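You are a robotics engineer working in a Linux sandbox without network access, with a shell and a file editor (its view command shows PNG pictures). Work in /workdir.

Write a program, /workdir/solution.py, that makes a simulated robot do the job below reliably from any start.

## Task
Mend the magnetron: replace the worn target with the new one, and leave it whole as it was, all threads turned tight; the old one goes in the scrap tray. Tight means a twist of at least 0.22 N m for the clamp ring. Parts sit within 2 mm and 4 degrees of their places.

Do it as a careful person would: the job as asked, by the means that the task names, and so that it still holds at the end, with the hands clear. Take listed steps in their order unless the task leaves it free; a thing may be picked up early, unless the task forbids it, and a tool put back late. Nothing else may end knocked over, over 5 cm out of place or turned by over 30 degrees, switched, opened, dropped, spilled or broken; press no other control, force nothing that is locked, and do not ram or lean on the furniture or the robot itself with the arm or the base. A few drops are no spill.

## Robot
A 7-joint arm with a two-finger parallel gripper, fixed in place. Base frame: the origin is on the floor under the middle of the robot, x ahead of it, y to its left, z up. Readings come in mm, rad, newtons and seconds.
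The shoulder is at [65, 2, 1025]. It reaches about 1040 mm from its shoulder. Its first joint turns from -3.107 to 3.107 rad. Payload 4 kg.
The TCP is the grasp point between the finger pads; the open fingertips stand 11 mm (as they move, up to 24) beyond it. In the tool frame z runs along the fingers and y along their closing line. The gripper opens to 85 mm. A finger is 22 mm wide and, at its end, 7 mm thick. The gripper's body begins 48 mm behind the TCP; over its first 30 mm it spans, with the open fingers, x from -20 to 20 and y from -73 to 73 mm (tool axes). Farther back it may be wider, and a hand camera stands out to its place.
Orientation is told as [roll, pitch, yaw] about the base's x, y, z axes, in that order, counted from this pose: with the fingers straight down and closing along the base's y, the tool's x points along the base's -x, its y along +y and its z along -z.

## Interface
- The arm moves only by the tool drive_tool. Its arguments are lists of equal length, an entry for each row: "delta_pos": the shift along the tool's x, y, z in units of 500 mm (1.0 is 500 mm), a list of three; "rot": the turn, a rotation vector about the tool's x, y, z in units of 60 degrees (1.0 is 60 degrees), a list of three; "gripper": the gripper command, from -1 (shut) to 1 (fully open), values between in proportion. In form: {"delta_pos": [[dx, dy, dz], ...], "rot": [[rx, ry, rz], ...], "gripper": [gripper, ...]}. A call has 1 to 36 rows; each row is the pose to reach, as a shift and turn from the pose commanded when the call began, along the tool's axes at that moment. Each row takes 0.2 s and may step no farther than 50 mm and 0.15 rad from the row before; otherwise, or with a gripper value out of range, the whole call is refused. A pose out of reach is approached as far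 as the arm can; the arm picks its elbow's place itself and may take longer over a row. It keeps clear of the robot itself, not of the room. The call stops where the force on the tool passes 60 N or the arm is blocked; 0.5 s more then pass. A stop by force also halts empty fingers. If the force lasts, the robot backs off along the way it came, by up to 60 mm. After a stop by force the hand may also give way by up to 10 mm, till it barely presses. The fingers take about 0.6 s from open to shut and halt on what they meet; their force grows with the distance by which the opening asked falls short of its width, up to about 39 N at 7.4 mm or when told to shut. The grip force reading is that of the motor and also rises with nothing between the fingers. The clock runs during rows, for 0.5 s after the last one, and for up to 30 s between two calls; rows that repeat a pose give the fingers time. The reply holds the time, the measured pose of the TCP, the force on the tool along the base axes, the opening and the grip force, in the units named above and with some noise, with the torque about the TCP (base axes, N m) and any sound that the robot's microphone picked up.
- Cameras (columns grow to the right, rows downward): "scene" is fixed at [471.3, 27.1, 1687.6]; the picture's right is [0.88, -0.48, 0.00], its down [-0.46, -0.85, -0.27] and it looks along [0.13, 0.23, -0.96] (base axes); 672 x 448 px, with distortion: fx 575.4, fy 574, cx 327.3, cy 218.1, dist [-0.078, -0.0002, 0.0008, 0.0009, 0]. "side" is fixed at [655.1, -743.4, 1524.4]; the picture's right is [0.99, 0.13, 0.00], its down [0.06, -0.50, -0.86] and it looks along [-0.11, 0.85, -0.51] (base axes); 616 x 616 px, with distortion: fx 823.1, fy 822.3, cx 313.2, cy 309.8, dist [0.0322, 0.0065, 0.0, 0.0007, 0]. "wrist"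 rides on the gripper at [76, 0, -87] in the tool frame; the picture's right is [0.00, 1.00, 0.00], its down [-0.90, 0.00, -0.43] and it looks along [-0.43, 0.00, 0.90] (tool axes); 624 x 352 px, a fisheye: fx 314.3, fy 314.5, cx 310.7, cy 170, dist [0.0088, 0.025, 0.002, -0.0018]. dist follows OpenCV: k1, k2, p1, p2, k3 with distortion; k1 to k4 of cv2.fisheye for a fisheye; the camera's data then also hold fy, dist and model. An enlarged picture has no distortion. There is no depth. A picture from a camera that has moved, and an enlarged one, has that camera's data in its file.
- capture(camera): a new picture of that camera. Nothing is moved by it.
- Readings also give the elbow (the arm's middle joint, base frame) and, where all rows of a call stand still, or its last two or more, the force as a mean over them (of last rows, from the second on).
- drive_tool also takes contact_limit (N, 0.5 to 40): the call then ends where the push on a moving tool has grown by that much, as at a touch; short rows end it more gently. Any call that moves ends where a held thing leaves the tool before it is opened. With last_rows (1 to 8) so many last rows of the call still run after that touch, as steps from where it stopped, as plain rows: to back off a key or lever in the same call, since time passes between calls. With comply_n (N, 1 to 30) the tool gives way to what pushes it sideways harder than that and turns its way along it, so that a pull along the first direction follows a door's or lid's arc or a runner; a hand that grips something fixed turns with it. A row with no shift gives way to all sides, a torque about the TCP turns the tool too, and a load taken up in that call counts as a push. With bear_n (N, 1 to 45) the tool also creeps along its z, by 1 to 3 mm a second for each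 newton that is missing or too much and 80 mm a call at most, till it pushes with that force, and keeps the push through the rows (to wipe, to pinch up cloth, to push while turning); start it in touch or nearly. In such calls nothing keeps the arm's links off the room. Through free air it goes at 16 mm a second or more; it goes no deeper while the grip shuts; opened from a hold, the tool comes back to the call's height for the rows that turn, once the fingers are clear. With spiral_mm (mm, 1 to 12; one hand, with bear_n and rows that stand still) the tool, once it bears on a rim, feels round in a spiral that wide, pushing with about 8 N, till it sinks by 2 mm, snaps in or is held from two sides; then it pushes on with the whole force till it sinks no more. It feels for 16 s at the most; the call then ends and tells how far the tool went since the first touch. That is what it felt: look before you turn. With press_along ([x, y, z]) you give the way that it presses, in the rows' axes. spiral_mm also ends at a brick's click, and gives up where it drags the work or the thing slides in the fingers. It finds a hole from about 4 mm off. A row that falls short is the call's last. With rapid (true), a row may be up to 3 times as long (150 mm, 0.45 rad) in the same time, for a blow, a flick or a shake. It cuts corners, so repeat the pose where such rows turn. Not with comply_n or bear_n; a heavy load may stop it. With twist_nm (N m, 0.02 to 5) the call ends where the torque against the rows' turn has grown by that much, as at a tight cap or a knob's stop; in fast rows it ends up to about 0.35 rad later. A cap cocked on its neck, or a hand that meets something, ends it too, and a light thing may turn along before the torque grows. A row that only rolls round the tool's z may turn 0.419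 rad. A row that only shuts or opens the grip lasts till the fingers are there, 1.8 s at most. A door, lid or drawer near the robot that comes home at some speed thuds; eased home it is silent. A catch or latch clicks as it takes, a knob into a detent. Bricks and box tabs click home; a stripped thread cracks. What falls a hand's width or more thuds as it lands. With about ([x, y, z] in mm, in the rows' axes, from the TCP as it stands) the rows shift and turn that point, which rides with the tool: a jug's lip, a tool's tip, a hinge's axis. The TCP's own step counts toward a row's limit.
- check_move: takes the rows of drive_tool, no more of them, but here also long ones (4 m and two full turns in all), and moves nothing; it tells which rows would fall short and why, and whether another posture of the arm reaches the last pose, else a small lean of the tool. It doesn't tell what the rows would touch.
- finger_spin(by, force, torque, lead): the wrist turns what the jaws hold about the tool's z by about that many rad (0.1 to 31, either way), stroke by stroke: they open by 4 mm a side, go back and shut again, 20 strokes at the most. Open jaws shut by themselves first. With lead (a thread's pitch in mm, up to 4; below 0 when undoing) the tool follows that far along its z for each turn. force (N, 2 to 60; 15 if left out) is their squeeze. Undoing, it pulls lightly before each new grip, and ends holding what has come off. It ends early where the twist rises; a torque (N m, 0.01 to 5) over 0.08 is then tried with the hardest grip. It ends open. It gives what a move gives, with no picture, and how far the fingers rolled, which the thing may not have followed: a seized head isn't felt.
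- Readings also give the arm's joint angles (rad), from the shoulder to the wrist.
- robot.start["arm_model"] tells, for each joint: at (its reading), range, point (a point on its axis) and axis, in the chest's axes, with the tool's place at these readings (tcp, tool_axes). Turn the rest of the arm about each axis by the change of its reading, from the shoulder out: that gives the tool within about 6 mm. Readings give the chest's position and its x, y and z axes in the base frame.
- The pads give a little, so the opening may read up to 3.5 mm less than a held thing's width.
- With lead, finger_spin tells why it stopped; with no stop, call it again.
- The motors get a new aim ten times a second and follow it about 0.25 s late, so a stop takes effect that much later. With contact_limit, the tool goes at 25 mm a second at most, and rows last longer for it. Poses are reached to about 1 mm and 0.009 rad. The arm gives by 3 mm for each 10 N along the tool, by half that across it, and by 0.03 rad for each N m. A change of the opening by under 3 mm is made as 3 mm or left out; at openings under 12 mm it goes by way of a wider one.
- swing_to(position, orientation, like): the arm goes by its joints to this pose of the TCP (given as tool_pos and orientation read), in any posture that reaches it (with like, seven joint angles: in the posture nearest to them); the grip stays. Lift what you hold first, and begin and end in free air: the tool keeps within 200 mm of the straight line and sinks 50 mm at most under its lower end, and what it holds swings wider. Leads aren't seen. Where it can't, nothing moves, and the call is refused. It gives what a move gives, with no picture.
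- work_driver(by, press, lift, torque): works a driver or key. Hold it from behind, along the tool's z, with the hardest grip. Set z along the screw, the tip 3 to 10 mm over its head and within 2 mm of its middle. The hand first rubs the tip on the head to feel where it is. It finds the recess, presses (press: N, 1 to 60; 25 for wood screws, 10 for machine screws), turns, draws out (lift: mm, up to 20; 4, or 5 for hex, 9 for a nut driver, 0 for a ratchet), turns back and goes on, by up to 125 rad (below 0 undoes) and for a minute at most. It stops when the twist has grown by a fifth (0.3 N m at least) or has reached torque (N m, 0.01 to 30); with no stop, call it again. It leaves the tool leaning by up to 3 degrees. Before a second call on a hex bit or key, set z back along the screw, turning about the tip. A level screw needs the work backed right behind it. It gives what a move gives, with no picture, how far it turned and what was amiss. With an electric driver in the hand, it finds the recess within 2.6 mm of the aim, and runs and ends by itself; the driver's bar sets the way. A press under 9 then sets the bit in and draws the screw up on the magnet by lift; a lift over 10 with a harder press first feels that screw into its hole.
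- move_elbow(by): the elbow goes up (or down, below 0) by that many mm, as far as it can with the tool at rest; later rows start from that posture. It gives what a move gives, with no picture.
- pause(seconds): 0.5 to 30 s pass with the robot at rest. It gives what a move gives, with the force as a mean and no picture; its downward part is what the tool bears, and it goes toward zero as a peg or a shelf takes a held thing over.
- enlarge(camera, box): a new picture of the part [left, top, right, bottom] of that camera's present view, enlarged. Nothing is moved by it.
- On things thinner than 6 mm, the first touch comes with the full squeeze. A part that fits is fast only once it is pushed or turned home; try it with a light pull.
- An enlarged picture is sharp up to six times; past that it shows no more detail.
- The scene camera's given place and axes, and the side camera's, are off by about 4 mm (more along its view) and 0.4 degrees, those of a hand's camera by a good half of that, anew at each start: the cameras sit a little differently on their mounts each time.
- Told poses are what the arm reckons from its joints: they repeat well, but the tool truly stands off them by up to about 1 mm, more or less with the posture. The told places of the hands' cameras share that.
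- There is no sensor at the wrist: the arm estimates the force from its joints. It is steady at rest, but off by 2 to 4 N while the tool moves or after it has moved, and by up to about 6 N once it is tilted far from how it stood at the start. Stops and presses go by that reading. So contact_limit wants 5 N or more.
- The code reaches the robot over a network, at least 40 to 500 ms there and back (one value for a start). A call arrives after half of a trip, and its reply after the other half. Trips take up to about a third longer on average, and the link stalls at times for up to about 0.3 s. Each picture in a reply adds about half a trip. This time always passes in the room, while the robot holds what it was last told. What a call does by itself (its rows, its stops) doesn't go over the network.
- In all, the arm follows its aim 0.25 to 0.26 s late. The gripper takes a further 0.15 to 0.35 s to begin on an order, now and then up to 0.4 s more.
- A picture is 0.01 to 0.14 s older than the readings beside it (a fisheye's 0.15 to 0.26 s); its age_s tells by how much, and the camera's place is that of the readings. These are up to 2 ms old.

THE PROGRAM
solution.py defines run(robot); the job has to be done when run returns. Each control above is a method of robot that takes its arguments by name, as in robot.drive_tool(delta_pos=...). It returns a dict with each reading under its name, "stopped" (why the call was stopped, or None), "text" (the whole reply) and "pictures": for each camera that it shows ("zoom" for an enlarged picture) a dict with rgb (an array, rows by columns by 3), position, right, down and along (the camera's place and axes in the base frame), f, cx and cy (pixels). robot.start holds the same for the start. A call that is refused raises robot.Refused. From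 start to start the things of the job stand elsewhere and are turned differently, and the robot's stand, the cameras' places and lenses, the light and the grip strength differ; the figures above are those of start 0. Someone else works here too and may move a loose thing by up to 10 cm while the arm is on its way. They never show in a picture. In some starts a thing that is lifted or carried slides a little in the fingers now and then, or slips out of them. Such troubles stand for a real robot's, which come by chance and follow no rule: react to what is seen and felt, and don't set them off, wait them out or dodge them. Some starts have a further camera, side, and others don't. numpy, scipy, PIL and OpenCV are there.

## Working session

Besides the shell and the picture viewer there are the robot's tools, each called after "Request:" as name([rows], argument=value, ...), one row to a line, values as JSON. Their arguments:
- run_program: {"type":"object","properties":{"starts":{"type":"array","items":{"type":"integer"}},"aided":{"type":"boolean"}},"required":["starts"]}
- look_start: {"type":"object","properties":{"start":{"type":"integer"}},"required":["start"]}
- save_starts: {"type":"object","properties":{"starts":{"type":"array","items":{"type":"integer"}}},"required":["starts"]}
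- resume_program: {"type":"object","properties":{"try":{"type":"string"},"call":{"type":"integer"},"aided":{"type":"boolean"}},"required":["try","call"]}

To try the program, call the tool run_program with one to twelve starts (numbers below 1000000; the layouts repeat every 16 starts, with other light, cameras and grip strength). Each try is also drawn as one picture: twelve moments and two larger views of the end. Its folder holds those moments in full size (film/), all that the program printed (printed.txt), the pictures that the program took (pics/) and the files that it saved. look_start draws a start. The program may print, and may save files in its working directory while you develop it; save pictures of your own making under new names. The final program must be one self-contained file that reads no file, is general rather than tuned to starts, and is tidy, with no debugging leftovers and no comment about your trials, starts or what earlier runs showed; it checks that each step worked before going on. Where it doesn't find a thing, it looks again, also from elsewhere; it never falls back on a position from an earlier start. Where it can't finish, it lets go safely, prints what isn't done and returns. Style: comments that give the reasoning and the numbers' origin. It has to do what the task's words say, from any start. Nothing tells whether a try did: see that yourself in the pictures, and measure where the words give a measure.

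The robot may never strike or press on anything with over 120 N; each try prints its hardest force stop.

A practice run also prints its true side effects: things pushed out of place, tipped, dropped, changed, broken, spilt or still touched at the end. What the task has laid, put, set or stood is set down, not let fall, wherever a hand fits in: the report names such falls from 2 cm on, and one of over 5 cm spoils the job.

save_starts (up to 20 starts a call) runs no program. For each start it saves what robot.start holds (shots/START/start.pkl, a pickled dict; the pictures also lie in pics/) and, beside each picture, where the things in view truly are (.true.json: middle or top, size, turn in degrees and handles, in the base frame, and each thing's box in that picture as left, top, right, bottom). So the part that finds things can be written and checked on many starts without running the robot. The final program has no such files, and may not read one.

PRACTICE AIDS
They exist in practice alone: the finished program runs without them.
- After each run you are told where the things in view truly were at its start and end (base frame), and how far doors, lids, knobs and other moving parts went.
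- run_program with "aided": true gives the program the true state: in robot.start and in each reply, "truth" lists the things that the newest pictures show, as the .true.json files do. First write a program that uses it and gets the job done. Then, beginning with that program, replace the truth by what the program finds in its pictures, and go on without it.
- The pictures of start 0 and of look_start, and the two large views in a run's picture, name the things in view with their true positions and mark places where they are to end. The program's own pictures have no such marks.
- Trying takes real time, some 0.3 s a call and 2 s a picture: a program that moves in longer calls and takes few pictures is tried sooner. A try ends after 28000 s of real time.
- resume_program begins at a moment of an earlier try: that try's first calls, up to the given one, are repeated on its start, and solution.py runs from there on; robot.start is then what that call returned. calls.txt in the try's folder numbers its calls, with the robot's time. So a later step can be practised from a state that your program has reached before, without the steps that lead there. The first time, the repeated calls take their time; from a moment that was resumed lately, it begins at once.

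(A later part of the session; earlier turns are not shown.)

```bash
cd /workdir && cat src/a_head.py src/b_fit.py src/c_parts.py
```

```text
"""Replaces the worn target of a sputter magnetron.

The dust cover, the shield and the clamp ring come off and are stood on free bench, the worn target goes in the
scrap tray, and all goes back over the new target. Every part is a turned one, so one method finds each of them in
any pose: its edges are fitted to the hand camera's pictures. Every step is a loop of look, grip, carry and set
down that ends only when a look shows the part where it belongs; that also deals with slips and moved things.

Lengths are in mm, angles in rad, forces in N. A part's pose is its foot (the middle of its lowest face as it
sits in the magnetron) and its axis.
"""
import contextlib
import itertools

import cv2
import numpy as np
from scipy import ndimage
from scipy.spatial.transform import Rotation

UP = np.array([0.0, 0.0, 1.0])
BENCH = 740.0       # nominal height of the bench; a touch on the magnetron gives the true one


class Trouble(Exception):
    """A step went wrong in a way that a new look and a new go may put right."""


class Slipped(Trouble):
    """What the fingers held has left them."""


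class Stuck(Exception):
    """The job can't go on."""


# ---------------------------------------------------------------------------------------------
# Pictures, and fitting turned parts to their edges
# ---------------------------------------------------------------------------------------------

def unit(v):
    v = np.asarray(v, float)
    return v / (np.linalg.norm(v, axis=-1, keepdims=True) + 1e-12)


def turn(rotvec):
    return Rotation.from_rotvec(rotvec).as_matrix()


def across(axis):
    """Two unit vectors square to the axis and to each other."""
    u = unit(np.cross(axis, [1, 0, 0] if abs(axis[0]) < 0.8 else [0, 1, 0]))
    return u, np.cross(axis, u)


def angle(a, b):
    return float(np.arccos(np.clip(unit(a) @ unit(b), -1, 1)))


def swing_between(a, b):
    """The rotation vector that takes one direction to another the short way."""
    return unit(np.cross(a, b)) * angle(a, b)


def sample(image, uv):
    uv = uv.astype(np.float32)
    return cv2.remap(image, uv[..., 0], uv[..., 1], cv2.INTER_LINEAR, borderMode=cv2.BORDER_REPLICATE)


# Colours are told by their tint, (log red/green, log blue/green), against that of the bench's wood in the same
# camera. That leaves out both the brightness and the camera's colour cast.
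WOOD = np.array([0.18, -0.30])      # the wood's tint with no cast, till it has been measured


def tint(rgb):
    log = np.log(rgb.astype(np.float32) + 4)
    return np.stack([log[..., 0] - log[..., 1], log[..., 2] - log[..., 1]], -1)


def looks_like(materials, rgb, wood):
    red, blue = np.moveaxis(tint(rgb) - wood, -1, 0)
    lit, glare = rgb.max(-1) > 40, rgb[..., :2].min(-1) > 238
    tests = {"wood": lit & ~glare & (abs(red + 0.5 * blue) < 0.075) & (red - blue > -0.13) & (red - blue < 0.24),
             "red": lit & (red > 0.35) & (blue > 0.02),
             "orange": lit & (red > 0.2) & (blue < 0.0),
             "yellow": lit & (red < 0.3) & (blue + 0.5 * red < -0.2),
             "grey": lit & (red < -0.04) & (blue > 0.08),
             "dark": rgb.max(-1) < 90,
             "glare": glare}
    return np.any([tests[name] for name in materials.split()], 0)


class View:
    """A picture with the place and lens of its camera."""

    def __init__(self, picture, wood=WOOD):
        self.rgb = np.ascontiguousarray(picture["rgb"], np.uint8)
        self.eye = np.array(picture["position"], float)
        self.axes = Rotation.from_matrix([picture["right"], picture["down"], picture["along"]]).as_matrix()
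        self.f = np.array([picture["f"], picture.get("fy", picture["f"])], float)
        self.middle = np.array([picture["cx"], picture["cy"]], float)
        self.dist = picture.get("dist")
        self.fisheye = picture.get("model") == "fisheye"
        self.size = np.array(self.rgb.shape[1::-1])
        self.hidden = np.zeros(self.rgb.shape[:2], np.uint8)      # where the hand is in the way
        self.lab = cv2.cvtColor(cv2.GaussianBlur(self.rgb.astype(np.float32) / 255, (0, 0), 1), cv2.COLOR_RGB2Lab)
        self.wood = wood

    def project(self, points):
        q = (np.asarray(points, float) - self.eye) @ self.axes.T
        k = self.dist
        if self.fisheye:
            r = np.hypot(q[..., 0], q[..., 1]) + 1e-9
            t = np.minimum(np.arctan2(r, q[..., 2]), 1.4)
            xy = q[..., :2] * (t * (1 + k[0] * t**2 + k[1] * t**4 + k[2] * t**6 + k[3] * t**8) / r)[..., None]
        else:
            xy = q[..., :2] / np.maximum(q[..., 2:], 1.0)
            if k is not None:
                x, y = xy[..., 0], xy[..., 1]
                r2 = np.minimum(x * x + y * y, 1.5)       # far outside the picture the polynomial folds back
                g = 1 + k[0] * r2 + k[1] * r2**2 + k[4] * r2**3
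                xy = np.stack([x * g + 2 * k[2] * x * y + k[3] * (r2 + 2 * x * x),
                               y * g + 2 * k[3] * x * y + k[2] * (r2 + 2 * y * y)], -1)
        return xy * self.f + self.middle

    def sees(self, uv, masked=0):
        inside = np.all((uv > 2) & (uv < self.size - 3), -1)
        col, row = np.moveaxis(np.clip(uv, 0, self.size - 1).astype(int), -1, 0)
        return inside & ((self.hidden | masked)[row, col] == 0)

    def scale(self, point):
        """Pixels for each mm at that point."""
        return self.f[0] / max((point - self.eye) @ self.axes[2], 20.0)

    def colours(self, points, masked=0):
        """The colours that a table of points shows, and which of the points are in view."""
        uv = self.project(points)
        return sample(cv2.blur(self.rgb, (3, 3)), uv), self.sees(uv, masked)

    def outline(self, points, mask):
        """Marks the hull of these points, as far as they lie before the camera."""
        ahead = points[(points - self.eye) @ self.axes[2] > 15]
        if len(ahead) > 2:
            cv2.fillConvexPoly(mask, cv2.convexHull(np.clip(self.project(ahead), -9999, 9999).astype(np.int32)), 1)


class Solid:
    """A turned part: its half section as (radius, height) corners, from the foot round the outside."""
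    GRID = 0.1

    def __init__(self, section, marks=(), faint=()):
        self.section = np.array(section, float)
        self.radius, self.height = self.section.max(0)
        self.circles = np.array([c for c in list(section) + list(marks) if c[0] > 0 and c not in faint], float)
        widest = self.section[self.section[:, 0] > self.radius - 0.6, 1]
        self.belt = widest.min(), widest.max()      # the heights between which it is widest
        nxt = np.roll(self.section, -1, 0)
        upright = (abs(self.section[:, 0] - nxt[:, 0]) < 0.35) & (nxt[:, 1] > self.section[:, 1] + 2) & (nxt[:, 0] > 0)
        self.walls = np.column_stack([self.section[upright], nxt[upright, 1]])
        self.skin = np.concatenate([a + (b - a) * np.linspace(0, 1, int(np.hypot(*(b - a)) / 3) + 2)[1:, None]
                                    for a, b in zip(self.section, nxt) if a[0] + b[0] > 0])
        mask = np.zeros((int(self.height / self.GRID) + 21, int(self.radius / self.GRID) + 11), np.uint8)
        cv2.fillPoly(mask, [np.round(self.section / self.GRID + [0, 10]).astype(np.int32)], 1)
        self.mask = cv2.erode(mask, np.ones((3, 3), np.uint8)) > 0      # so that no edge hides itself

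    def surface(self, axis, count=36):
        """Points all over the part, from its foot."""
        u, v = across(axis)
        t = np.linspace(0, 2 * np.pi, count, endpoint=False)[:, None, None]
        return (self.skin[:, :1] * (np.cos(t) * u + np.sin(t) * v) + self.skin[:, 1:] * axis).reshape(-1, 3)

    def wall_points(self, axis):
        """The two rims of each outer wall; their hulls make up the outline."""
        u, v = across(axis)
        t = np.linspace(0, 2 * np.pi, 24, endpoint=False)[:, None]
        return [np.concatenate([r * (np.cos(t) * u + np.sin(t) * v) + z * axis for z in (low, high)])
                for r, low, high in self.walls]

    def lowest(self, axis):
        """Height of the lowest point over the foot."""
        return (self.section @ [-np.hypot(*axis[:2]), axis[2]]).min()

    def contains(self, offsets, axis):
        z = offsets @ axis
        r = np.sqrt(np.maximum(np.einsum("...i,...i", offsets, offsets) - z * z, 0))
        rows = np.clip(z / self.GRID + 10.5, 0, self.mask.shape[0] - 1).astype(int)
        return self.mask[rows, np.minimum(r / self.GRID + 0.5, self.mask.shape[1] - 1).astype(int)]

    def in_sight(self, offsets, axis, eye):
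        """Which points (from the foot, like the eye) the part itself doesn't hide."""
        far = np.hypot(2 * self.radius, self.height)
        steps = np.concatenate([[0.3, 0.6, 1.0], np.arange(1.5, far, 1.5)])
        rays = offsets[:, None] + unit(eye - offsets)[:, None] * steps[:, None]
        return ~self.contains(rays, axis).any(1)

    def edges(self, axis, eye, spacing):
        """Points on the creases and outlines that the eye sees, with their tangents."""
        u, v = across(axis)
        points, tangents = [], []
        for r, z in self.circles:
            t = np.linspace(0, 2 * np.pi, max(10, int(2 * np.pi * r / spacing)), endpoint=False)[:, None]
            points.append(r * (np.cos(t) * u + np.sin(t) * v) + z * axis)
            tangents.append(np.cos(t) * v - np.sin(t) * u)
        out, bearing = np.hypot(eye @ u, eye @ v), np.arctan2(eye @ v, eye @ u)
        for r, low, high in self.walls[self.walls[:, 0] < out]:
            z = np.arange(low + spacing / 2, high, spacing)[:, None]
            for t in bearing + np.array([-1, 1]) * np.arccos(r / out):
                points.append(r * (np.cos(t) * u + np.sin(t) * v) + z * axis)
                tangents.append(axis + 0 * z)
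        points, tangents = np.concatenate(points), np.concatenate(tangents)
        keep = self.in_sight(points, axis, eye)
        return points[keep], tangents[keep]


def picture_normals(view, points, tangents):
    uv = view.project(points)
    along = unit(view.project(points + 0.1 * tangents) - uv)
    return uv, along[:, ::-1] * [1, -1]


def edge_misfit(view, points, tangents, sigma):
    """Looks for the picture's edges within about sigma mm of a model's. Gives for each model point the way in
    space that moves it across its edge, how far along that the edge lies, and how sure that is."""
    px = view.scale(points.mean(0))
    sigma = max(sigma * px, 0.7)
    uv, normals = picture_normals(view, points, tangents)
    s = np.arange(-np.ceil(2.5 * sigma + 1.5), np.ceil(2.5 * sigma + 1.5) + 0.1, 0.5)
    line = uv[:, None] + normals[:, None] * s[:, None]
    strips = [sample(view.lab, line + k * normals[:, None, ::-1] * [1, -1]) for k in (-2, 0, 2)]
    colour = sum(strips) / 3
    slope = np.linalg.norm(colour[:, 2:] - colour[:, :-2], axis=-1)
    # An edge that crosses the model's line rather than following it changes the colour sideways, too.
    slope -= 0.25 * np.linalg.norm(strips[2] - strips[0], axis=-1)[:, 1:-1]
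    left, mid, right = slope[:, :-2], slope[:, 1:-1], slope[:, 2:]
    at = np.clip(s[2:-2] + 0.25 * (left - right) / np.minimum(left - 2 * mid + right, -1e-6), s[0], s[-1])
    # Grain makes slopes of up to about 0.4 Lab units a pixel; from 2 on an edge is beyond doubt.
    weight = np.clip((mid - 0.4) / 1.6, 0, 1) * ((mid >= left) & (mid > right)) * np.exp(-0.5 * (at / sigma) ** 2)
    best = np.arange(len(uv)), weight.argmax(1)
    ways = np.stack([((view.project(points + 0.1 * e) - uv) * normals).sum(1) for e in np.eye(3)], 1) / (0.1 * px)
    return ways, at[best] / px, weight[best]


def edges_in_view(view, solid, foot, axis, known=()):
    """The edge points that the view shows, their tangents, and what share they are of those that face it."""
    points, tangents = solid.edges(axis, view.eye - foot, 1.5)
    points = foot + points
    keep = view.sees(view.project(points))
    for other, its_foot, its_axis in known:
        keep &= other.in_sight(points - its_foot, its_axis, view.eye - its_foot)
    return points[keep], tangents[keep], keep.mean()


NARROWING = (2.5, 1.5, 0.9, 0.5, 0.3)       # mm: a fit draws on ever nearer edges


def fit(solid, foot, axis, views, slack=1.5, hold=np.zeros((6, 6)), known=()):
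    """Moves a part's pose till its edges lie on those in the views; gives foot, axis and the share of edges found.

    slack is how far off the first guess may be. hold ties shift and turn to that guess, in units of what one edge
    point weighs. known are the poses of other parts, which may hide this one. The arm stands up to a mm off its
    told pose, so each view may shift a little to its side; up or down, the part's distance takes that up."""
    foot, axis = np.array(foot, float), unit(axis)
    hold = np.pad(hold, (0, len(views))) + np.diag([1e-3] * 3 + [1.0] * 3 + [8.0] * len(views))
    moved, shares = np.zeros(len(hold)), [0.0]
    for sigma in (s for s in NARROWING if s <= slack):
        seen = [edges_in_view(view, solid, foot, axis, known) for view in views]
        if min(len(points) for points, *_ in seen) < 20:
            return foot, axis, 0.0
        for _ in range(4):
            pivot = foot + axis * solid.height / 2
            normal, pull, shares = hold.copy(), -hold @ moved, []
            for view, (points, tangents, shown), own in zip(views, seen, np.eye(len(views))):
                ways, misfit, weight = edge_misfit(view, points + view.axes[0] * (own @ moved[6:]), tangents, sigma)
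                rows = np.hstack([ways, np.cross(points - pivot, ways), np.outer(ways @ view.axes[0], own)])
                normal += rows.T @ (rows * weight[:, None])
                pull += rows.T @ (weight * misfit)
                shares.append(weight.mean() * min(shown / 0.6, 1))      # a few edges prove little
            step = np.linalg.solve(normal, pull)
            moved += step
            rot = turn(step[3:6])
            foot, axis = pivot + step[:3] + rot @ (foot - pivot), rot @ axis
            seen = [(pivot + step[:3] + (points - pivot) @ rot.T, tangents @ rot.T, shown)
                    for points, tangents, shown in seen]
            if max(np.abs(step).max(), 20 * np.abs(step[3:6]).max()) < 0.05 * sigma:
                break
    return foot, axis, float(np.mean(shares) + min(shares)) / 2


def fit_mount(solid, foot, shots):
    """From views of a standing solid, each with the tool's axes: where it stands, and by what shift and turn (tool
    frame) the camera sits off its told place. Rolling the hand between the views tells the two apart."""
    told = [(view.eye, view.axes) for view, _ in shots]
    prior = np.diag([1 / 2.0**2] * 3 + [1 / 0.004**2] * 3 + [1e-3] * 2)      # the mount's stated tolerance
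    error = np.zeros(8)
    for sigma in np.repeat(NARROWING + (0.2,), 3):
        normal, pull = prior.copy(), -prior @ error
        for (view, tool), (eye, axes) in zip(shots, told):
            view.eye, view.axes = eye + tool @ error[:3], axes @ turn(tool @ error[3:6]).T
            points, tangents, _ = edges_in_view(view, solid, foot + [*error[6:], 0], UP)
            ways, misfit, weight = edge_misfit(view, points, tangents, sigma)
            rows = np.hstack([-ways @ tool, -np.cross(points - view.eye, ways) @ tool, ways[:, :2]])
            normal += rows.T @ (rows * weight[:, None])
            pull += rows.T @ (weight * misfit)
        error += np.linalg.solve(normal, pull)
    return foot + [*error[6:], 0], error[:3], error[3:6]


def directions(most, step):
    """Axes about a step apart that lean by up to so much."""
    return [np.array([np.sin(lean) * np.cos(t), np.sin(lean) * np.sin(t), np.cos(lean)])
            for lean in np.linspace(0, most, int(round(most / step)) + 1)
            for t in np.linspace(0, 2 * np.pi, max(1, int(round(2 * np.pi * np.sin(lean) / step))), endpoint=False)]


def edge_maps(view, point, known):
    """The picture's edges near a point at one pixel a mm, in eight directions, without those of known parts."""
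    shrink = 1 / view.scale(point)
    lab = cv2.GaussianBlur(cv2.resize(view.lab, None, fx=shrink, fy=shrink, interpolation=cv2.INTER_AREA), (0, 0), 0.6)
    dx, dy = cv2.Sobel(lab, cv2.CV_32F, 1, 0) / 8, cv2.Sobel(lab, cv2.CV_32F, 0, 1) / 8
    mute = cv2.dilate(cv2.resize(view.hidden, lab.shape[1::-1], interpolation=cv2.INTER_NEAREST), None)
    maps = []
    for t in np.arange(8) * np.pi / 8:
        c, s = np.float32(np.cos(t)), np.float32(np.sin(t))
        slope = np.linalg.norm(c * dx + s * dy, axis=-1) - np.linalg.norm(c * dy - s * dx, axis=-1)
        maps.append(np.clip((slope - 0.5) / 2.5, 0, 1) * (mute == 0))
    for solid, foot, axis in known:
        points, tangents = solid.edges(axis, view.eye - foot, 1.0)
        uv, normals = picture_normals(view, foot + points, tangents)
        for (u, v), k in zip(np.round((uv + 0.5) * shrink - 0.5).astype(int), direction_bins(normals)):
            for near in (k - 1, k, k + 1):
                cv2.circle(maps[near % 8], (int(u), int(v)), 1, 0, -1)
    # Less what lies all round: print and clutter have edges everywhere, and would match anything.
    return [np.pad(cv2.GaussianBlur(m, (0, 0), 0.9) - 0.7 * cv2.blur(m, (13, 13)), 200) for m in maps], shrink


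def direction_bins(normals):
    return np.round(np.arctan2(normals[:, 1], normals[:, 0]) / (np.pi / 8)).astype(int) % 8


def search(solid, views, trials, known=(), count=5):
    """The likeliest few poses, roughly. trials are pairs of an axis and the feet to try with it, all near by."""
    maps = [edge_maps(view, trials[0][1].mean(0), known) for view in views]
    ranked = []
    for axis, feet in trials:
        foot, middle, score = feet.mean(0), axis * solid.height / 2, 0
        for view, (strength, shrink) in zip(views, maps):
            # Over a short way a part's outline hardly changes, so one template slides over all the places.
            points, tangents = solid.edges(axis, view.eye - foot, 3.0)
            uv, normals = picture_normals(view, foot + points, tangents)
            steps = np.clip(np.round((uv - view.project(foot + middle)) * shrink), -99, 99).astype(int)
            places = np.round((view.project(feet + middle) + 0.5) * shrink - 0.5).astype(int) + 200
            places = np.clip(places, 100, np.array(strength[0].shape[::-1]) - 101)
            (left, top), (right, bottom) = places.min(0), places.max(0) + 1
            total = np.zeros((bottom - top, right - left), np.float32)
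            for (du, dv), k in zip(steps, direction_bins(normals)):
                total += strength[k][top + dv:bottom + dv, left + du:right + du]
            score = score + total[places[:, 1] - top, places[:, 0] - left] / np.sqrt(len(steps) + 1)
        for _ in range(2):
            best = score.argmax()
            ranked.append((score[best], feet[best], axis))
            score[np.linalg.norm(feet - feet[best], axis=1) < 20] = -np.inf
    poses = []
    for _, foot, axis in sorted(ranked, key=lambda entry: -entry[0]):
        if len(poses) < count and all(angle(axis, a) > 0.35 or np.linalg.norm(foot - f) > 10 for f, a in poses):
            poses.append((foot, axis))
    return poses


# ---------------------------------------------------------------------------------------------
# The parts and the hand; sizes as measured in enlarged side views
# ---------------------------------------------------------------------------------------------

class Part:
    """A loose part, and what is known of its whereabouts."""

    def __init__(self, name, solid, seat, play, width, tips, topples, colours, own, face):
        self.name, self.solid = name, solid
        self.seat = seat            # height of its foot over the bench when it is fitted
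        self.play = play            # how far over that it may rest before it is pressed or screwed home
        self.width = width          # across the wall that is gripped
        self.tips = tips            # how far down the fingertips may go, over the foot
        self.topples = topples      # let go at less tilt than this, it falls back on its foot
        self.colours = colours      # what most of it looks like
        self.own = own              # and what tells it from its surroundings
        self.face = face            # between which radii its top face shows which colours
        self.foot = self.axis = None
        self.put = False            # the hand has set it down, rather than lost it
        self.fast = False           # it has been pressed or screwed home

    @property
    def pose(self):
        return self.solid, self.foot, self.axis

    @property
    def middle(self):
        return self.foot + self.axis * self.solid.height / 2


def make_parts():
    """Cover, shield, ring, worn and new target. Chamfers of half a mm are faint: they make no edge of their own."""
    cover = Solid([(0, 0), (17.4, 0), (18.6, 1.2), (18.6, 5), (24.6, 5), (25, 5.4), (25, 7.5), (24.5, 8), (10, 8),
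                   (10, 22.5), (8.5, 24), (0, 24)], faint=[(18.6, 1.2), (25, 5.4), (24.5, 8), (10, 8)])
    shield = Solid([(25.4, 0), (28.5, 0), (28.5, 54.4), (28.15, 54.85), (19.3, 55), (19.3, 53), (25.4, 53)],
                   faint=[(28.5, 54.4), (19.3, 53), (25.4, 53)])
    ring = Solid([(20.3, 0), (24, 0), (24, 22.3), (23.8, 22.7), (17.3, 22.8), (16, 21.5), (16, 20), (20.3, 20)],
                 faint=[(24, 22.3), (16, 21.5), (20.3, 20)])
    under = [(0, 0), (4, 0), (5, 1), (5, 6), (19, 6)]
    worn = Solid(under + [(19, 14), (0, 14)], marks=[(19, 11), (15.3, 14), (5, 14)], faint=[(5, 1)])
    new = Solid(under + [(19, 13.5), (18.5, 14), (0, 14)], marks=[(19, 11)], faint=[(5, 1), (19, 13.5)])
    # The tips stop 2.5 mm over the cover's flange, and 1.5 mm over the post, which is wider than the target on it.
    # The toppling angles are those at which the middle of the mass stands over the rim.
    return [Part("dust cover", cover, 90, 4.5, 20, 10.5, 1.43, "red", "red", (0, 8, "red")),
            Part("shield", shield, 40, 5.5, 57, 27, 0.75, "grey wood glare dark", "grey glare", (20, 28, "grey glare")),
            Part("clamp ring", ring, 64, 5.5, 48, 3.5, 1.08, "yellow orange glare wood dark", "yellow",
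                 (17.5, 23.5, "yellow glare")),
            Part("worn target", worn, 70, 2, 38, 7.5, 1.38, "yellow orange glare grey dark", "yellow orange",
                 (6, 14.5, "dark grey")),
            Part("new target", new, 70, 2, 38, 7.5, 1.38, "yellow orange glare dark", "yellow orange",
                 (0, 18, "yellow glare"))]


# Flange, collar, insulator and threaded post with its bore. They stand on a square plate.
BODY = Solid([(0, 0), (46.2, 0), (46.2, 21.6), (45.9, 22.1), (28.8, 22.2), (28.8, 39.8), (25, 40), (25, 50.3),
              (23.6, 52.1), (19.8, 52.1), (20.1, 74.5), (19.5, 76), (6.25, 76), (5.2, 75), (5.2, 68), (0, 68)],
             faint=[(46.2, 0), (46.2, 21.6), (25, 50.3), (20.1, 74.5), (5.2, 75), (5.2, 68)])
PLATE_HALF, PLATE_TOP = 61, 13      # with the heads of its screws
# All of it with the shield and the cover on.
WHOLE = Solid([(0, 0), (46.2, 0), (46.2, 21.6), (45.9, 22.1), (28.8, 22.2), (28.8, 39.8), (28.5, 40), (28.5, 94.4),
               (28.15, 94.85), (25, 95), (25, 97.5), (24.5, 98), (10, 98), (10, 112.5), (8.5, 114), (0, 114)],
              faint=[(46.2, 0), (46.2, 21.6), (28.5, 40), (28.5, 94.4), (24.5, 98), (10, 98)])
TRAY_HALF, TRAY_FLOOR, TRAY_RIM = np.array([55.0, 42.5]), 4, 20


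def fingertip(gap):
    """How far the tips stand beyond the TCP: they swing on links of 57.5 mm, from 11 mm when open to 24 when shut."""
    return np.sqrt(57.5**2 - (gap / 2 - 5.5) ** 2) - 33


def hand_boxes(gap):
    """Lattices of points in the tool frame: pad, back and links of each finger, then body, wrist and camera."""
    tip, half = fingertip(gap), gap / 2
    boxes = []
    for side in (1, -1):
        boxes += [((-11, 11), (side * half, side * (half + 7)), (tip - 37.5, tip), 4),
                  ((-9, 9), (side * (half + 7), side * (half + 14)), (tip - 37.5, tip - 6.5), 7),
                  ((-20, 20), (side * half, side * (half + 31)), (-60, tip - 35), 12)]
    boxes += [((-20, 20), (-73, 73), (-100, -48), 15), ((-55, 40), (-40, 40), (-130, -80), 20),
              ((-45, 45), (-45, 45), (-310, -130), 30), ((40, 98), (-18, 18), (-120, -78), 15),
              ((45, 80), (-47, 47), (-180, -125), 24)]
    return [np.array(list(itertools.product(*[np.linspace(a, b, int(abs(b - a) / step) + 2) for a, b in spans])))
            for *spans, step in boxes]


def hand_points(gap):
    return np.concatenate(hand_boxes(gap))
```

```bash
cd /workdir && cat src/d_arm.py src/e_bench.py
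```

```text
# ---------------------------------------------------------------------------------------------
# The arm and the cameras
# ---------------------------------------------------------------------------------------------

DOWN = np.diag([-1.0, 1.0, -1.0])       # the tool's axes (columns) at zero roll, pitch and yaw
REACH = 715                             # of the wrist from the shoulder: 735 with a straight elbow
WRIST = 310                             # from the TCP back to the wrist's middle


def sweep(start, end, step, laps=0):
    """Poses from one to the other: the tool's z swings the short way, and it rolls with so many laps added."""
    (pos, axes), (end_pos, end_axes) = start, end
    swing = swing_between(axes[:, 2], end_axes[:, 2])
    rest = (turn(swing) @ axes).T @ end_axes
    roll = np.arctan2(rest[1, 0], rest[0, 0]) + 2 * np.pi * laps
    count = int(max(np.linalg.norm(end_pos - pos) / step, np.hypot(np.linalg.norm(swing), roll) / 0.14)) + 1
    return [(pos + (end_pos - pos) * f, turn(swing * f) @ axes @ turn([0, 0, roll * f]))
            for f in np.arange(1, count + 1) / count]


class Arm:
    """Moves the tool in the base frame. Rows count from the pose last commanded, so that is kept as the aim."""

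    def __init__(self, robot):
        self.robot, self.readings = robot, robot.start
        self.aim = self.pos, self.axes
        self.opening = min(self.gap, 85)
        self.held_width = None      # of the thing in the fingers
        self.heard = ""
        model, chest = robot.start["arm_model"], np.array(robot.start["chest axes"])
        self.pivots = robot.start["chest position"] + np.array(model["point"]) @ chest
        self.joint_axes = unit(np.array(model["axis"]) @ chest)
        self.home = np.array(model["at"]), self.pos, self.axes
        self.limits = np.array(model["range"])
        self.limits[5, 0] = 0       # with a straight wrist the two joints beside it would have to spin round
        self.shoulder = np.array([*self.pivots[0, :2], self.pivots[1, 2]])

    pos = property(lambda self: np.array(self.readings["tool_pos"], float))
    axes = property(lambda self: Rotation.from_euler("xyz", self.readings["orientation"]).as_matrix() @ DOWN)
    joints = property(lambda self: np.array(self.readings["joint angles"], float))
    force = property(lambda self: np.array(self.readings["force"], float))
    gap = property(lambda self: self.readings["finger_gap"])

    def bearing(self, point):
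        return np.arctan2(*(point[:2] - self.shoulder[:2])[::-1])

    def last_joint(self, pos, yaw):
        """Its reading with the fingers down and the elbow up: zero where the camera is on the far side."""
        return (yaw - self.bearing(pos)) % (2 * np.pi) - np.pi

    def reaches(self, pos, axes):
        return np.linalg.norm(pos - WRIST * axes[:, 2] - self.shoulder) < REACH

    def kinematics(self, joints):
        at, tcp, tool = self.home
        rot, shift, pivots, axes = np.eye(3), np.zeros(3), [], []
        for pivot, axis, step in zip(self.pivots, self.joint_axes, turn(self.joint_axes * (joints - at)[:, None])):
            pivots.append(rot @ pivot + shift)
            axes.append(rot @ axis)
            rot, shift = rot @ step, shift + rot @ (pivot - step @ pivot)
        tcp = rot @ tcp + shift
        return tcp, rot @ tool, np.hstack([np.cross(axes, tcp - pivots) / WRIST, axes]).T

    def can_follow(self, poses):
        """Whether the joints stay off their ends with the elbow left as it is. Driven against the end of a joint,
        the arm swings its elbow far down instead, towards the bench."""
        joints, free = self.joints, [0, 1, 3, 4, 5, 6]
        low, high = np.minimum(self.limits[:, 0] + 0.2, joints - 0.05), np.maximum(self.limits[:, 1] - 0.2, joints + 0.05)
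        for pos, axes in poses:
            for _ in range(3):
                tcp, tool, jacobian = self.kinematics(joints)
                miss = np.concatenate([(pos - tcp) / WRIST, Rotation.from_matrix(axes @ tool.T).as_rotvec()])
                jacobian = jacobian[:, free]
                joints[free] += np.linalg.solve(jacobian.T @ jacobian + 1e-4 * np.eye(6), jacobian.T @ miss)
            if np.abs(miss).max() > 0.01 or np.any(joints < low) or np.any(joints > high):
                return False
        return True

    def take(self, reply):
        self.readings = reply
        self.heard += str(reply.get("heard", ""))
        if "commanded pose is now the measured" in reply["text"] or "out of reach" in reply["text"]:
            self.aim = self.pos, self.axes
        if self.held_width and (self.gap < self.held_width - 7 or "left the tool" in reply["text"]):
            self.held_width = None
            raise Slipped("it slipped out of the fingers")
        return reply["stopped"]

    def drive(self, poses, **options):
        """One call; gives why it stopped, if it did."""
        pos, axes = self.aim
        reply = self.robot.drive_tool(
            delta_pos=[(axes.T @ (p - pos) / 500).tolist() for p, _ in poses],
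            rot=[(Rotation.from_matrix(axes.T @ r).as_rotvec() / (np.pi / 3)).tolist() for _, r in poses],
            gripper=[self.opening / 42.5 - 1] * len(poses), **options)
        self.readings, self.aim = reply, poses[-1]
        if "on the row's line" in reply["text"]:
            got, asked = (np.concatenate([p - pos, 100 * Rotation.from_matrix(r @ axes.T).as_rotvec()])
                          for p, r in ((self.pos, self.axes), self.aim))
            got = asked * (got @ asked) / (asked @ asked + 1e-9)
            self.aim = pos + got[:3], turn(got[3:] / 100) @ axes
        elif reply["stopped"]:
            self.aim = self.pos, self.axes
        return self.take(reply)

    def follow(self, poses, **options):
        """Twenty rows turn by less than half a turn, so their rotation vectors don't wrap."""
        for first in range(0, len(poses), 20):
            stopped = self.drive(poses[first:first + 20], **options)
            if stopped:
                return stopped
        return None

    def move(self, poses):
        """Through free air; the last pose is repeated, so that the arm is at rest for the next picture."""
        stopped = self.follow(poses + poses[-1:])
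        miss = np.linalg.norm(self.pos - poses[-1][0])
        if miss > 2.5 and abs(self.force[2]) < 6:       # more than friction explains: the aim is out of step
            self.aim = self.pos, self.aim[1]
        if stopped or miss > 8:
            raise Trouble(f"the arm didn't get there ({stopped or 'it fell short'})")

    def line(self, pos, axes=None, step=8):
        self.move(sweep(self.aim, (np.array(pos, float), self.aim[1] if axes is None else axes), step))

    def settle(self, pos, axes):
        """Friction leaves the tool up to a mm off its aim. Taking out all of that at once would overshoot."""
        self.line(pos, axes)
        for _ in range(3):
            miss, twist = self.pos - pos, Rotation.from_matrix(self.axes @ axes.T).as_rotvec()
            if np.abs(miss).max() < 0.45 and np.abs(twist).max() < 0.008:
                break
            self.aim = pos + 0.7 * miss, turn(0.7 * twist) @ axes
            self.line(pos, axes)

    def feel(self, pos, force=7, step=4):
        """Goes straight on till it touches something; says whether it did. The force reading jumps by some newtons
        as the arm moves, so a touch counts only if a second go gets no farther."""
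        axes, touch = self.aim[1], None
        while self.follow(sweep(self.aim, (pos, axes), step if touch is None else 2), contact_limit=force):
            if touch is not None and np.linalg.norm(self.pos - touch) < 1:
                return True
            touch = self.pos
        return False

    def bear(self, force, rows, **options):
        """Pushes straight down with that force, and eases off again. The arm has given by 0.3 to 0.7 mm a newton."""
        self.drive([self.aim] * rows, bear_n=force, press_along=(self.aim[1].T @ -UP).tolist(), **options)
        height = self.pos[2]
        for _ in range(12):
            if self.force[2] < 2.5 or self.pos[2] > height + 1.5:
                break
            self.strain(np.clip(0.35 * self.force[2], 1.5, 9))
        self.aim = self.pos, self.aim[1]

    def strain(self, up):
        """Moves the aim up, or down, though the tool may be held where it is; gives by how much it stays behind."""
        self.follow(sweep(self.aim, (self.aim[0] + UP * up, self.aim[1]), 3))
        return self.aim[0][2] - self.pos[2]

    def roll(self, by, step=0.18, advance=0.0, **options):
        """Turns the tool about its z, and moves it along that. Rolled faster, the arm swings its elbow to keep up."""
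        pos, axes = self.aim
        count = int(abs(by) / step) + 1
        poses = [(pos + axes[:, 2] * advance * f, axes @ turn([0, 0, by * f])) for f in np.arange(1, count + 1) / count]
        rows = min(int(2.8 / step), 36)
        return any(self.drive(poses[first:first + rows], **options) for first in range(0, count, rows))

    def fingers(self, gap):
        self.held_width, self.opening = None, min(gap, 85)
        self.drive([self.aim])

    def grip(self, width):
        """Shuts the fingers with their full force. The pads give by up to 3.5 mm."""
        self.fingers(0)
        if not width - 4.5 < self.gap < width + 3:
            raise Trouble(f"the fingers shut to {self.gap:.0f} mm, not to {width:.0f}")
        self.held_width = width

    def swing(self, pos, yaw):
        """To a pose with the fingers down and the elbow up."""
        like = [float(self.bearing(pos)), 0.3, 0.0, 1.5, 0.0, 1.3, float(self.last_joint(pos, yaw))]
        self.take(self.robot.swing_to(position=pos.tolist(), orientation=[0.0, 0.0, float(yaw)], like=like))
        self.aim = pos, turn(UP * yaw) @ DOWN

    def raise_elbow(self):
        """The third joint is at zero where the elbow is highest."""
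        if abs(self.joints[2]) > 0.6:
            self.take(self.robot.move_elbow(by=400))


class Cameras:
    """Gives views with the hand camera's true mount, and with the robot itself masked out."""

    def __init__(self, robot, arm):
        self.robot, self.arm = robot, arm
        self.lens = View(robot.start["pictures"]["wrist"])      # as a camera in the tool's frame
        self.lens.eye, self.lens.axes = arm.axes.T @ (self.lens.eye - arm.pos), self.lens.axes @ arm.axes
        self.shift, self.twist = np.zeros(3), np.zeros(3)       # how the hand camera sits off its told place
        self.scene_eye = np.array(robot.start["pictures"]["scene"]["position"])
        self.scene_shift = np.zeros(3)
        self.wood = {"wrist": WOOD, "scene": WOOD}

    def from_hand(self, picture):
        view, pos, axes = View(picture, self.wood["wrist"]), self.arm.pos, self.arm.axes
        view.eye, view.axes = view.eye + axes @ self.shift, view.axes @ turn(axes @ self.twist).T
        for box in hand_boxes(self.arm.gap)[:7]:
            view.outline(pos + box @ axes.T, view.hidden)
        return view

    def wide(self):
        return self.from_hand(self.robot.capture(camera="wrist")["pictures"]["wrist"])

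    def close(self, point, radius):
        """So many mm round a point, enlarged; by six at the most, which is as far as the picture stays sharp."""
        point = self.arm.axes.T @ (point - self.arm.pos)
        half = np.clip(radius * self.lens.f[0] / np.linalg.norm(point - self.lens.eye),
                       self.lens.size[0] / 12, self.lens.size[1] / 2).astype(int)
        middle = np.clip(self.lens.project(point), half, self.lens.size - half).astype(int)
        box = [*(middle - half).tolist(), *(middle + half).tolist()]
        return self.from_hand(self.robot.enlarge(camera="wrist", box=box)["pictures"]["zoom"])

    def scene(self):
        view, arm = View(self.robot.capture(camera="scene")["pictures"]["scene"], self.wood["scene"]), self.arm
        view.eye = view.eye + self.scene_shift
        chain = [arm.shoulder, np.array(arm.readings["elbow"]), arm.pos - WRIST * arm.axes[:, 2], arm.pos + 50 * UP]
        for ends, radius in zip(zip(chain, chain[1:]), (75, 70, 100)):
            view.outline(np.concatenate([end + radius * np.array(directions(np.pi, 0.5)) for end in ends]), view.hidden)
        return view


# ---------------------------------------------------------------------------------------------
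# A map of the bench round the magnetron
# ---------------------------------------------------------------------------------------------

CELL = 2.0


def plan_grid(middle, half):
    steps = np.arange(-half, half + 1, CELL)
    return np.stack(np.broadcast_arrays(middle[0] + steps[:, None], middle[1] + steps, middle[2]), -1)


def disc(radius):
    steps = np.arange(-int(radius / CELL), int(radius / CELL) + 1) * CELL
    return (np.hypot(steps[:, None], steps) <= radius).astype(np.uint8)


def blobs(weight, radius):
    """High where a round patch of that radius weighs more than what lies about it."""
    inner, outer = (cv2.filter2D(weight.astype(np.float32), -1, d / d.sum()) for d in (disc(radius), disc(2 * radius)))
    return (inner - outer) / 0.75


def peaks(score, least, apart):
    top = (score == ndimage.maximum_filter(score, int(apart / CELL))) & (score > least)
    return sorted(zip(*np.nonzero(top)), key=lambda cell: -score[cell])


def beyond_box(offsets, half, yaw):
    """How far points lie outside a rectangle about the origin (below zero: inside)."""
    return (np.abs(offsets[..., :2] @ turn(UP * yaw)[:2, :2]) - half).max(-1)


class Bench:
    """Where there is bare wood, where the tray is, and how high things may stand."""
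    HALF = 460      # as far round the magnetron as the arm could get at anything

    def __init__(self, base, robot_at):
        self.base = base        # the foot of the magnetron's axis
        self.robot_at = robot_at
        self.grid = plan_grid(base, self.HALF)
        self.out = np.linalg.norm(self.grid - base, axis=-1)
        self.wood, self.seen = np.zeros((2, *self.out.shape), bool)
        self.plate = self.out < PLATE_HALF * 2**0.5
        self.tray = None        # middle of its floor, and yaw
        self.tray_signs = np.zeros(self.out.shape, np.float32)      # 1 where orange was last seen, -1 where wood

    def move_to(self, base):
        """The magnetron's place has been measured better."""
        self.base, self.grid[..., 2] = base, base[2]
        self.out = np.linalg.norm(self.grid - base, axis=-1)

    def cells(self, points):
        index = np.round((points[..., :2] - self.grid[0, 0, :2]) / CELL).astype(int)
        return tuple(np.moveaxis(np.clip(index, 0, len(self.grid) - 1), -1, 0))

    def shown(self, view, height, known):
        """The colours of the cells at that height, and which the view shows at all: not behind a known part, and
        not at so flat an angle that low things would hide much."""
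        points = self.grid + UP * height
        behind = np.zeros_like(view.hidden)
        for solid, foot, axis in known:
            for wall in solid.wall_points(axis):
                view.outline(foot + wall, behind)
        rgb, seen = view.colours(points, cv2.dilate(behind, None))
        return rgb, seen & (unit(view.eye - points)[..., 2] > 0.55)

    def update(self, views, known):
        """Whatever stands on the bench hides some wood behind it, so one view that shows wood is enough."""
        shown = [(*self.shown(view, 0, known), view.wood) for view in views]
        wood = np.any([seen & looks_like("wood", rgb, its_wood) for rgb, seen, its_wood in shown], 0)
        seen = np.any([seen for _, seen, _ in shown], 0)
        self.wood, self.seen = np.where(seen, wood, self.wood), self.seen | seen
        self.find_tray(views, known)

    def fill_in(self, view, known):
        """A coarse view is still good for the places that no other has shown."""
        rgb, seen = self.shown(view, 0, known)
        self.wood |= seen & ~self.seen & looks_like("wood", rgb, view.wood)

    def find_plate(self):
        near = self.out < 100
        squares = [beyond_box(self.grid[near] - self.base, PLATE_HALF, yaw) < 0 for yaw in np.radians(np.arange(0, 90, 2))]
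        self.plate[near] = min(squares, key=lambda square: self.wood[near][square].sum())

    def find_tray(self, views, known):
        """The place of a tray-sized rectangle that holds the most orange and the least wood, at the rim's height."""
        evidence = np.zeros(self.wood.shape, np.float32)
        for view in views:
            rgb, seen = self.shown(view, TRAY_RIM - 4, known)
            evidence += seen * (looks_like("orange", rgb, view.wood) - 1.0 * looks_like("wood", rgb, view.wood))
        self.tray_signs[evidence != 0] = np.sign(evidence[evidence != 0])
        area, patch = 4 * TRAY_HALF.prod() / CELL**2, plan_grid(np.zeros(3), 72)
        best, self.tray = 0.3 * area, None      # its label and what lies in it aren't orange
        for yaw in np.radians(np.arange(0, 180, 5)):
            inside = beyond_box(patch, TRAY_HALF, yaw) < 0
            score = cv2.filter2D(self.tray_signs, -1, inside * np.float32(area / inside.sum()))
            if score.max() > best:
                best = score.max()
                self.tray = self.grid[np.unravel_index(score.argmax(), score.shape)] + UP * TRAY_FLOOR, yaw

    def beyond_tray(self, points):
        return beyond_box(points - self.tray[0], TRAY_HALF, self.tray[1]) if self.tray else np.full(points.shape[:-1], 1e3)

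    def heights(self, known, lifted=None):
        """Of the known things from their shapes. Anything else that isn't wood may be a leaflet, whose face rises
        by 2.2 mm for each mm from its edge, up to 270 mm. lifted is the pose of a part that is left out."""
        tray = self.beyond_tray(self.grid)
        height = np.where(tray < 0, np.where(tray < -6, TRAY_FLOOR, TRAY_RIM), self.plate * float(PLATE_TOP))
        explained = self.wood | self.plate | (tray < 0)
        for pose in known + ([lifted] if lifted else []):
            solid, foot, axis = pose
            top = np.zeros_like(height)
            points = foot + solid.surface(axis, 90)
            np.maximum.at(top, self.cells(points), points[:, 2] - self.base[2])
            top = cv2.morphologyEx(top, cv2.MORPH_CLOSE, disc(3))
            explained |= cv2.dilate(ndimage.binary_fill_holes(top > 0).astype(np.uint8), disc(3)) > 0
            if pose is not lifted:
                height = np.maximum(height, top)
        # Specks of brown on a leaflet or on the floor aren't joined to the bench.
        patches = ndimage.label(cv2.morphologyEx(explained.astype(np.uint8), cv2.MORPH_OPEN, disc(4)))[0]
        explained = patches == patches[self.cells(self.base)]
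        # Before the bench's front edge, which is its nearest, there is only air.
        rim = cv2.convexHull(self.grid[explained][:, :2].astype(np.float32))[:, 0] - self.robot_at
        side = np.roll(rim, -1, 0) - rim
        nearest = rim + side * np.clip(-(rim * side).sum(1) / (side * side).sum(1), 0, 1)[:, None]
        front = min(nearest, key=np.linalg.norm)
        off = (self.grid[..., :2] - self.robot_at - front) @ unit(front) < 0
        unknown = np.minimum(2.2 * CELL * (ndimage.distance_transform_edt(~explained) - 0.5), 270)
        return self.base[2] + np.where(off, -100, np.maximum(height, unknown))


class Clearance:
    """Tells by how much points would have to rise to pass over all that is on the bench, a margin to its side."""

    def __init__(self, bench, heights, margin):
        self.bench, self.heights = bench, cv2.dilate(heights, disc(margin))

    def lack(self, points):
        return (self.heights[self.bench.cells(points)] - points[..., 2]).max()
```

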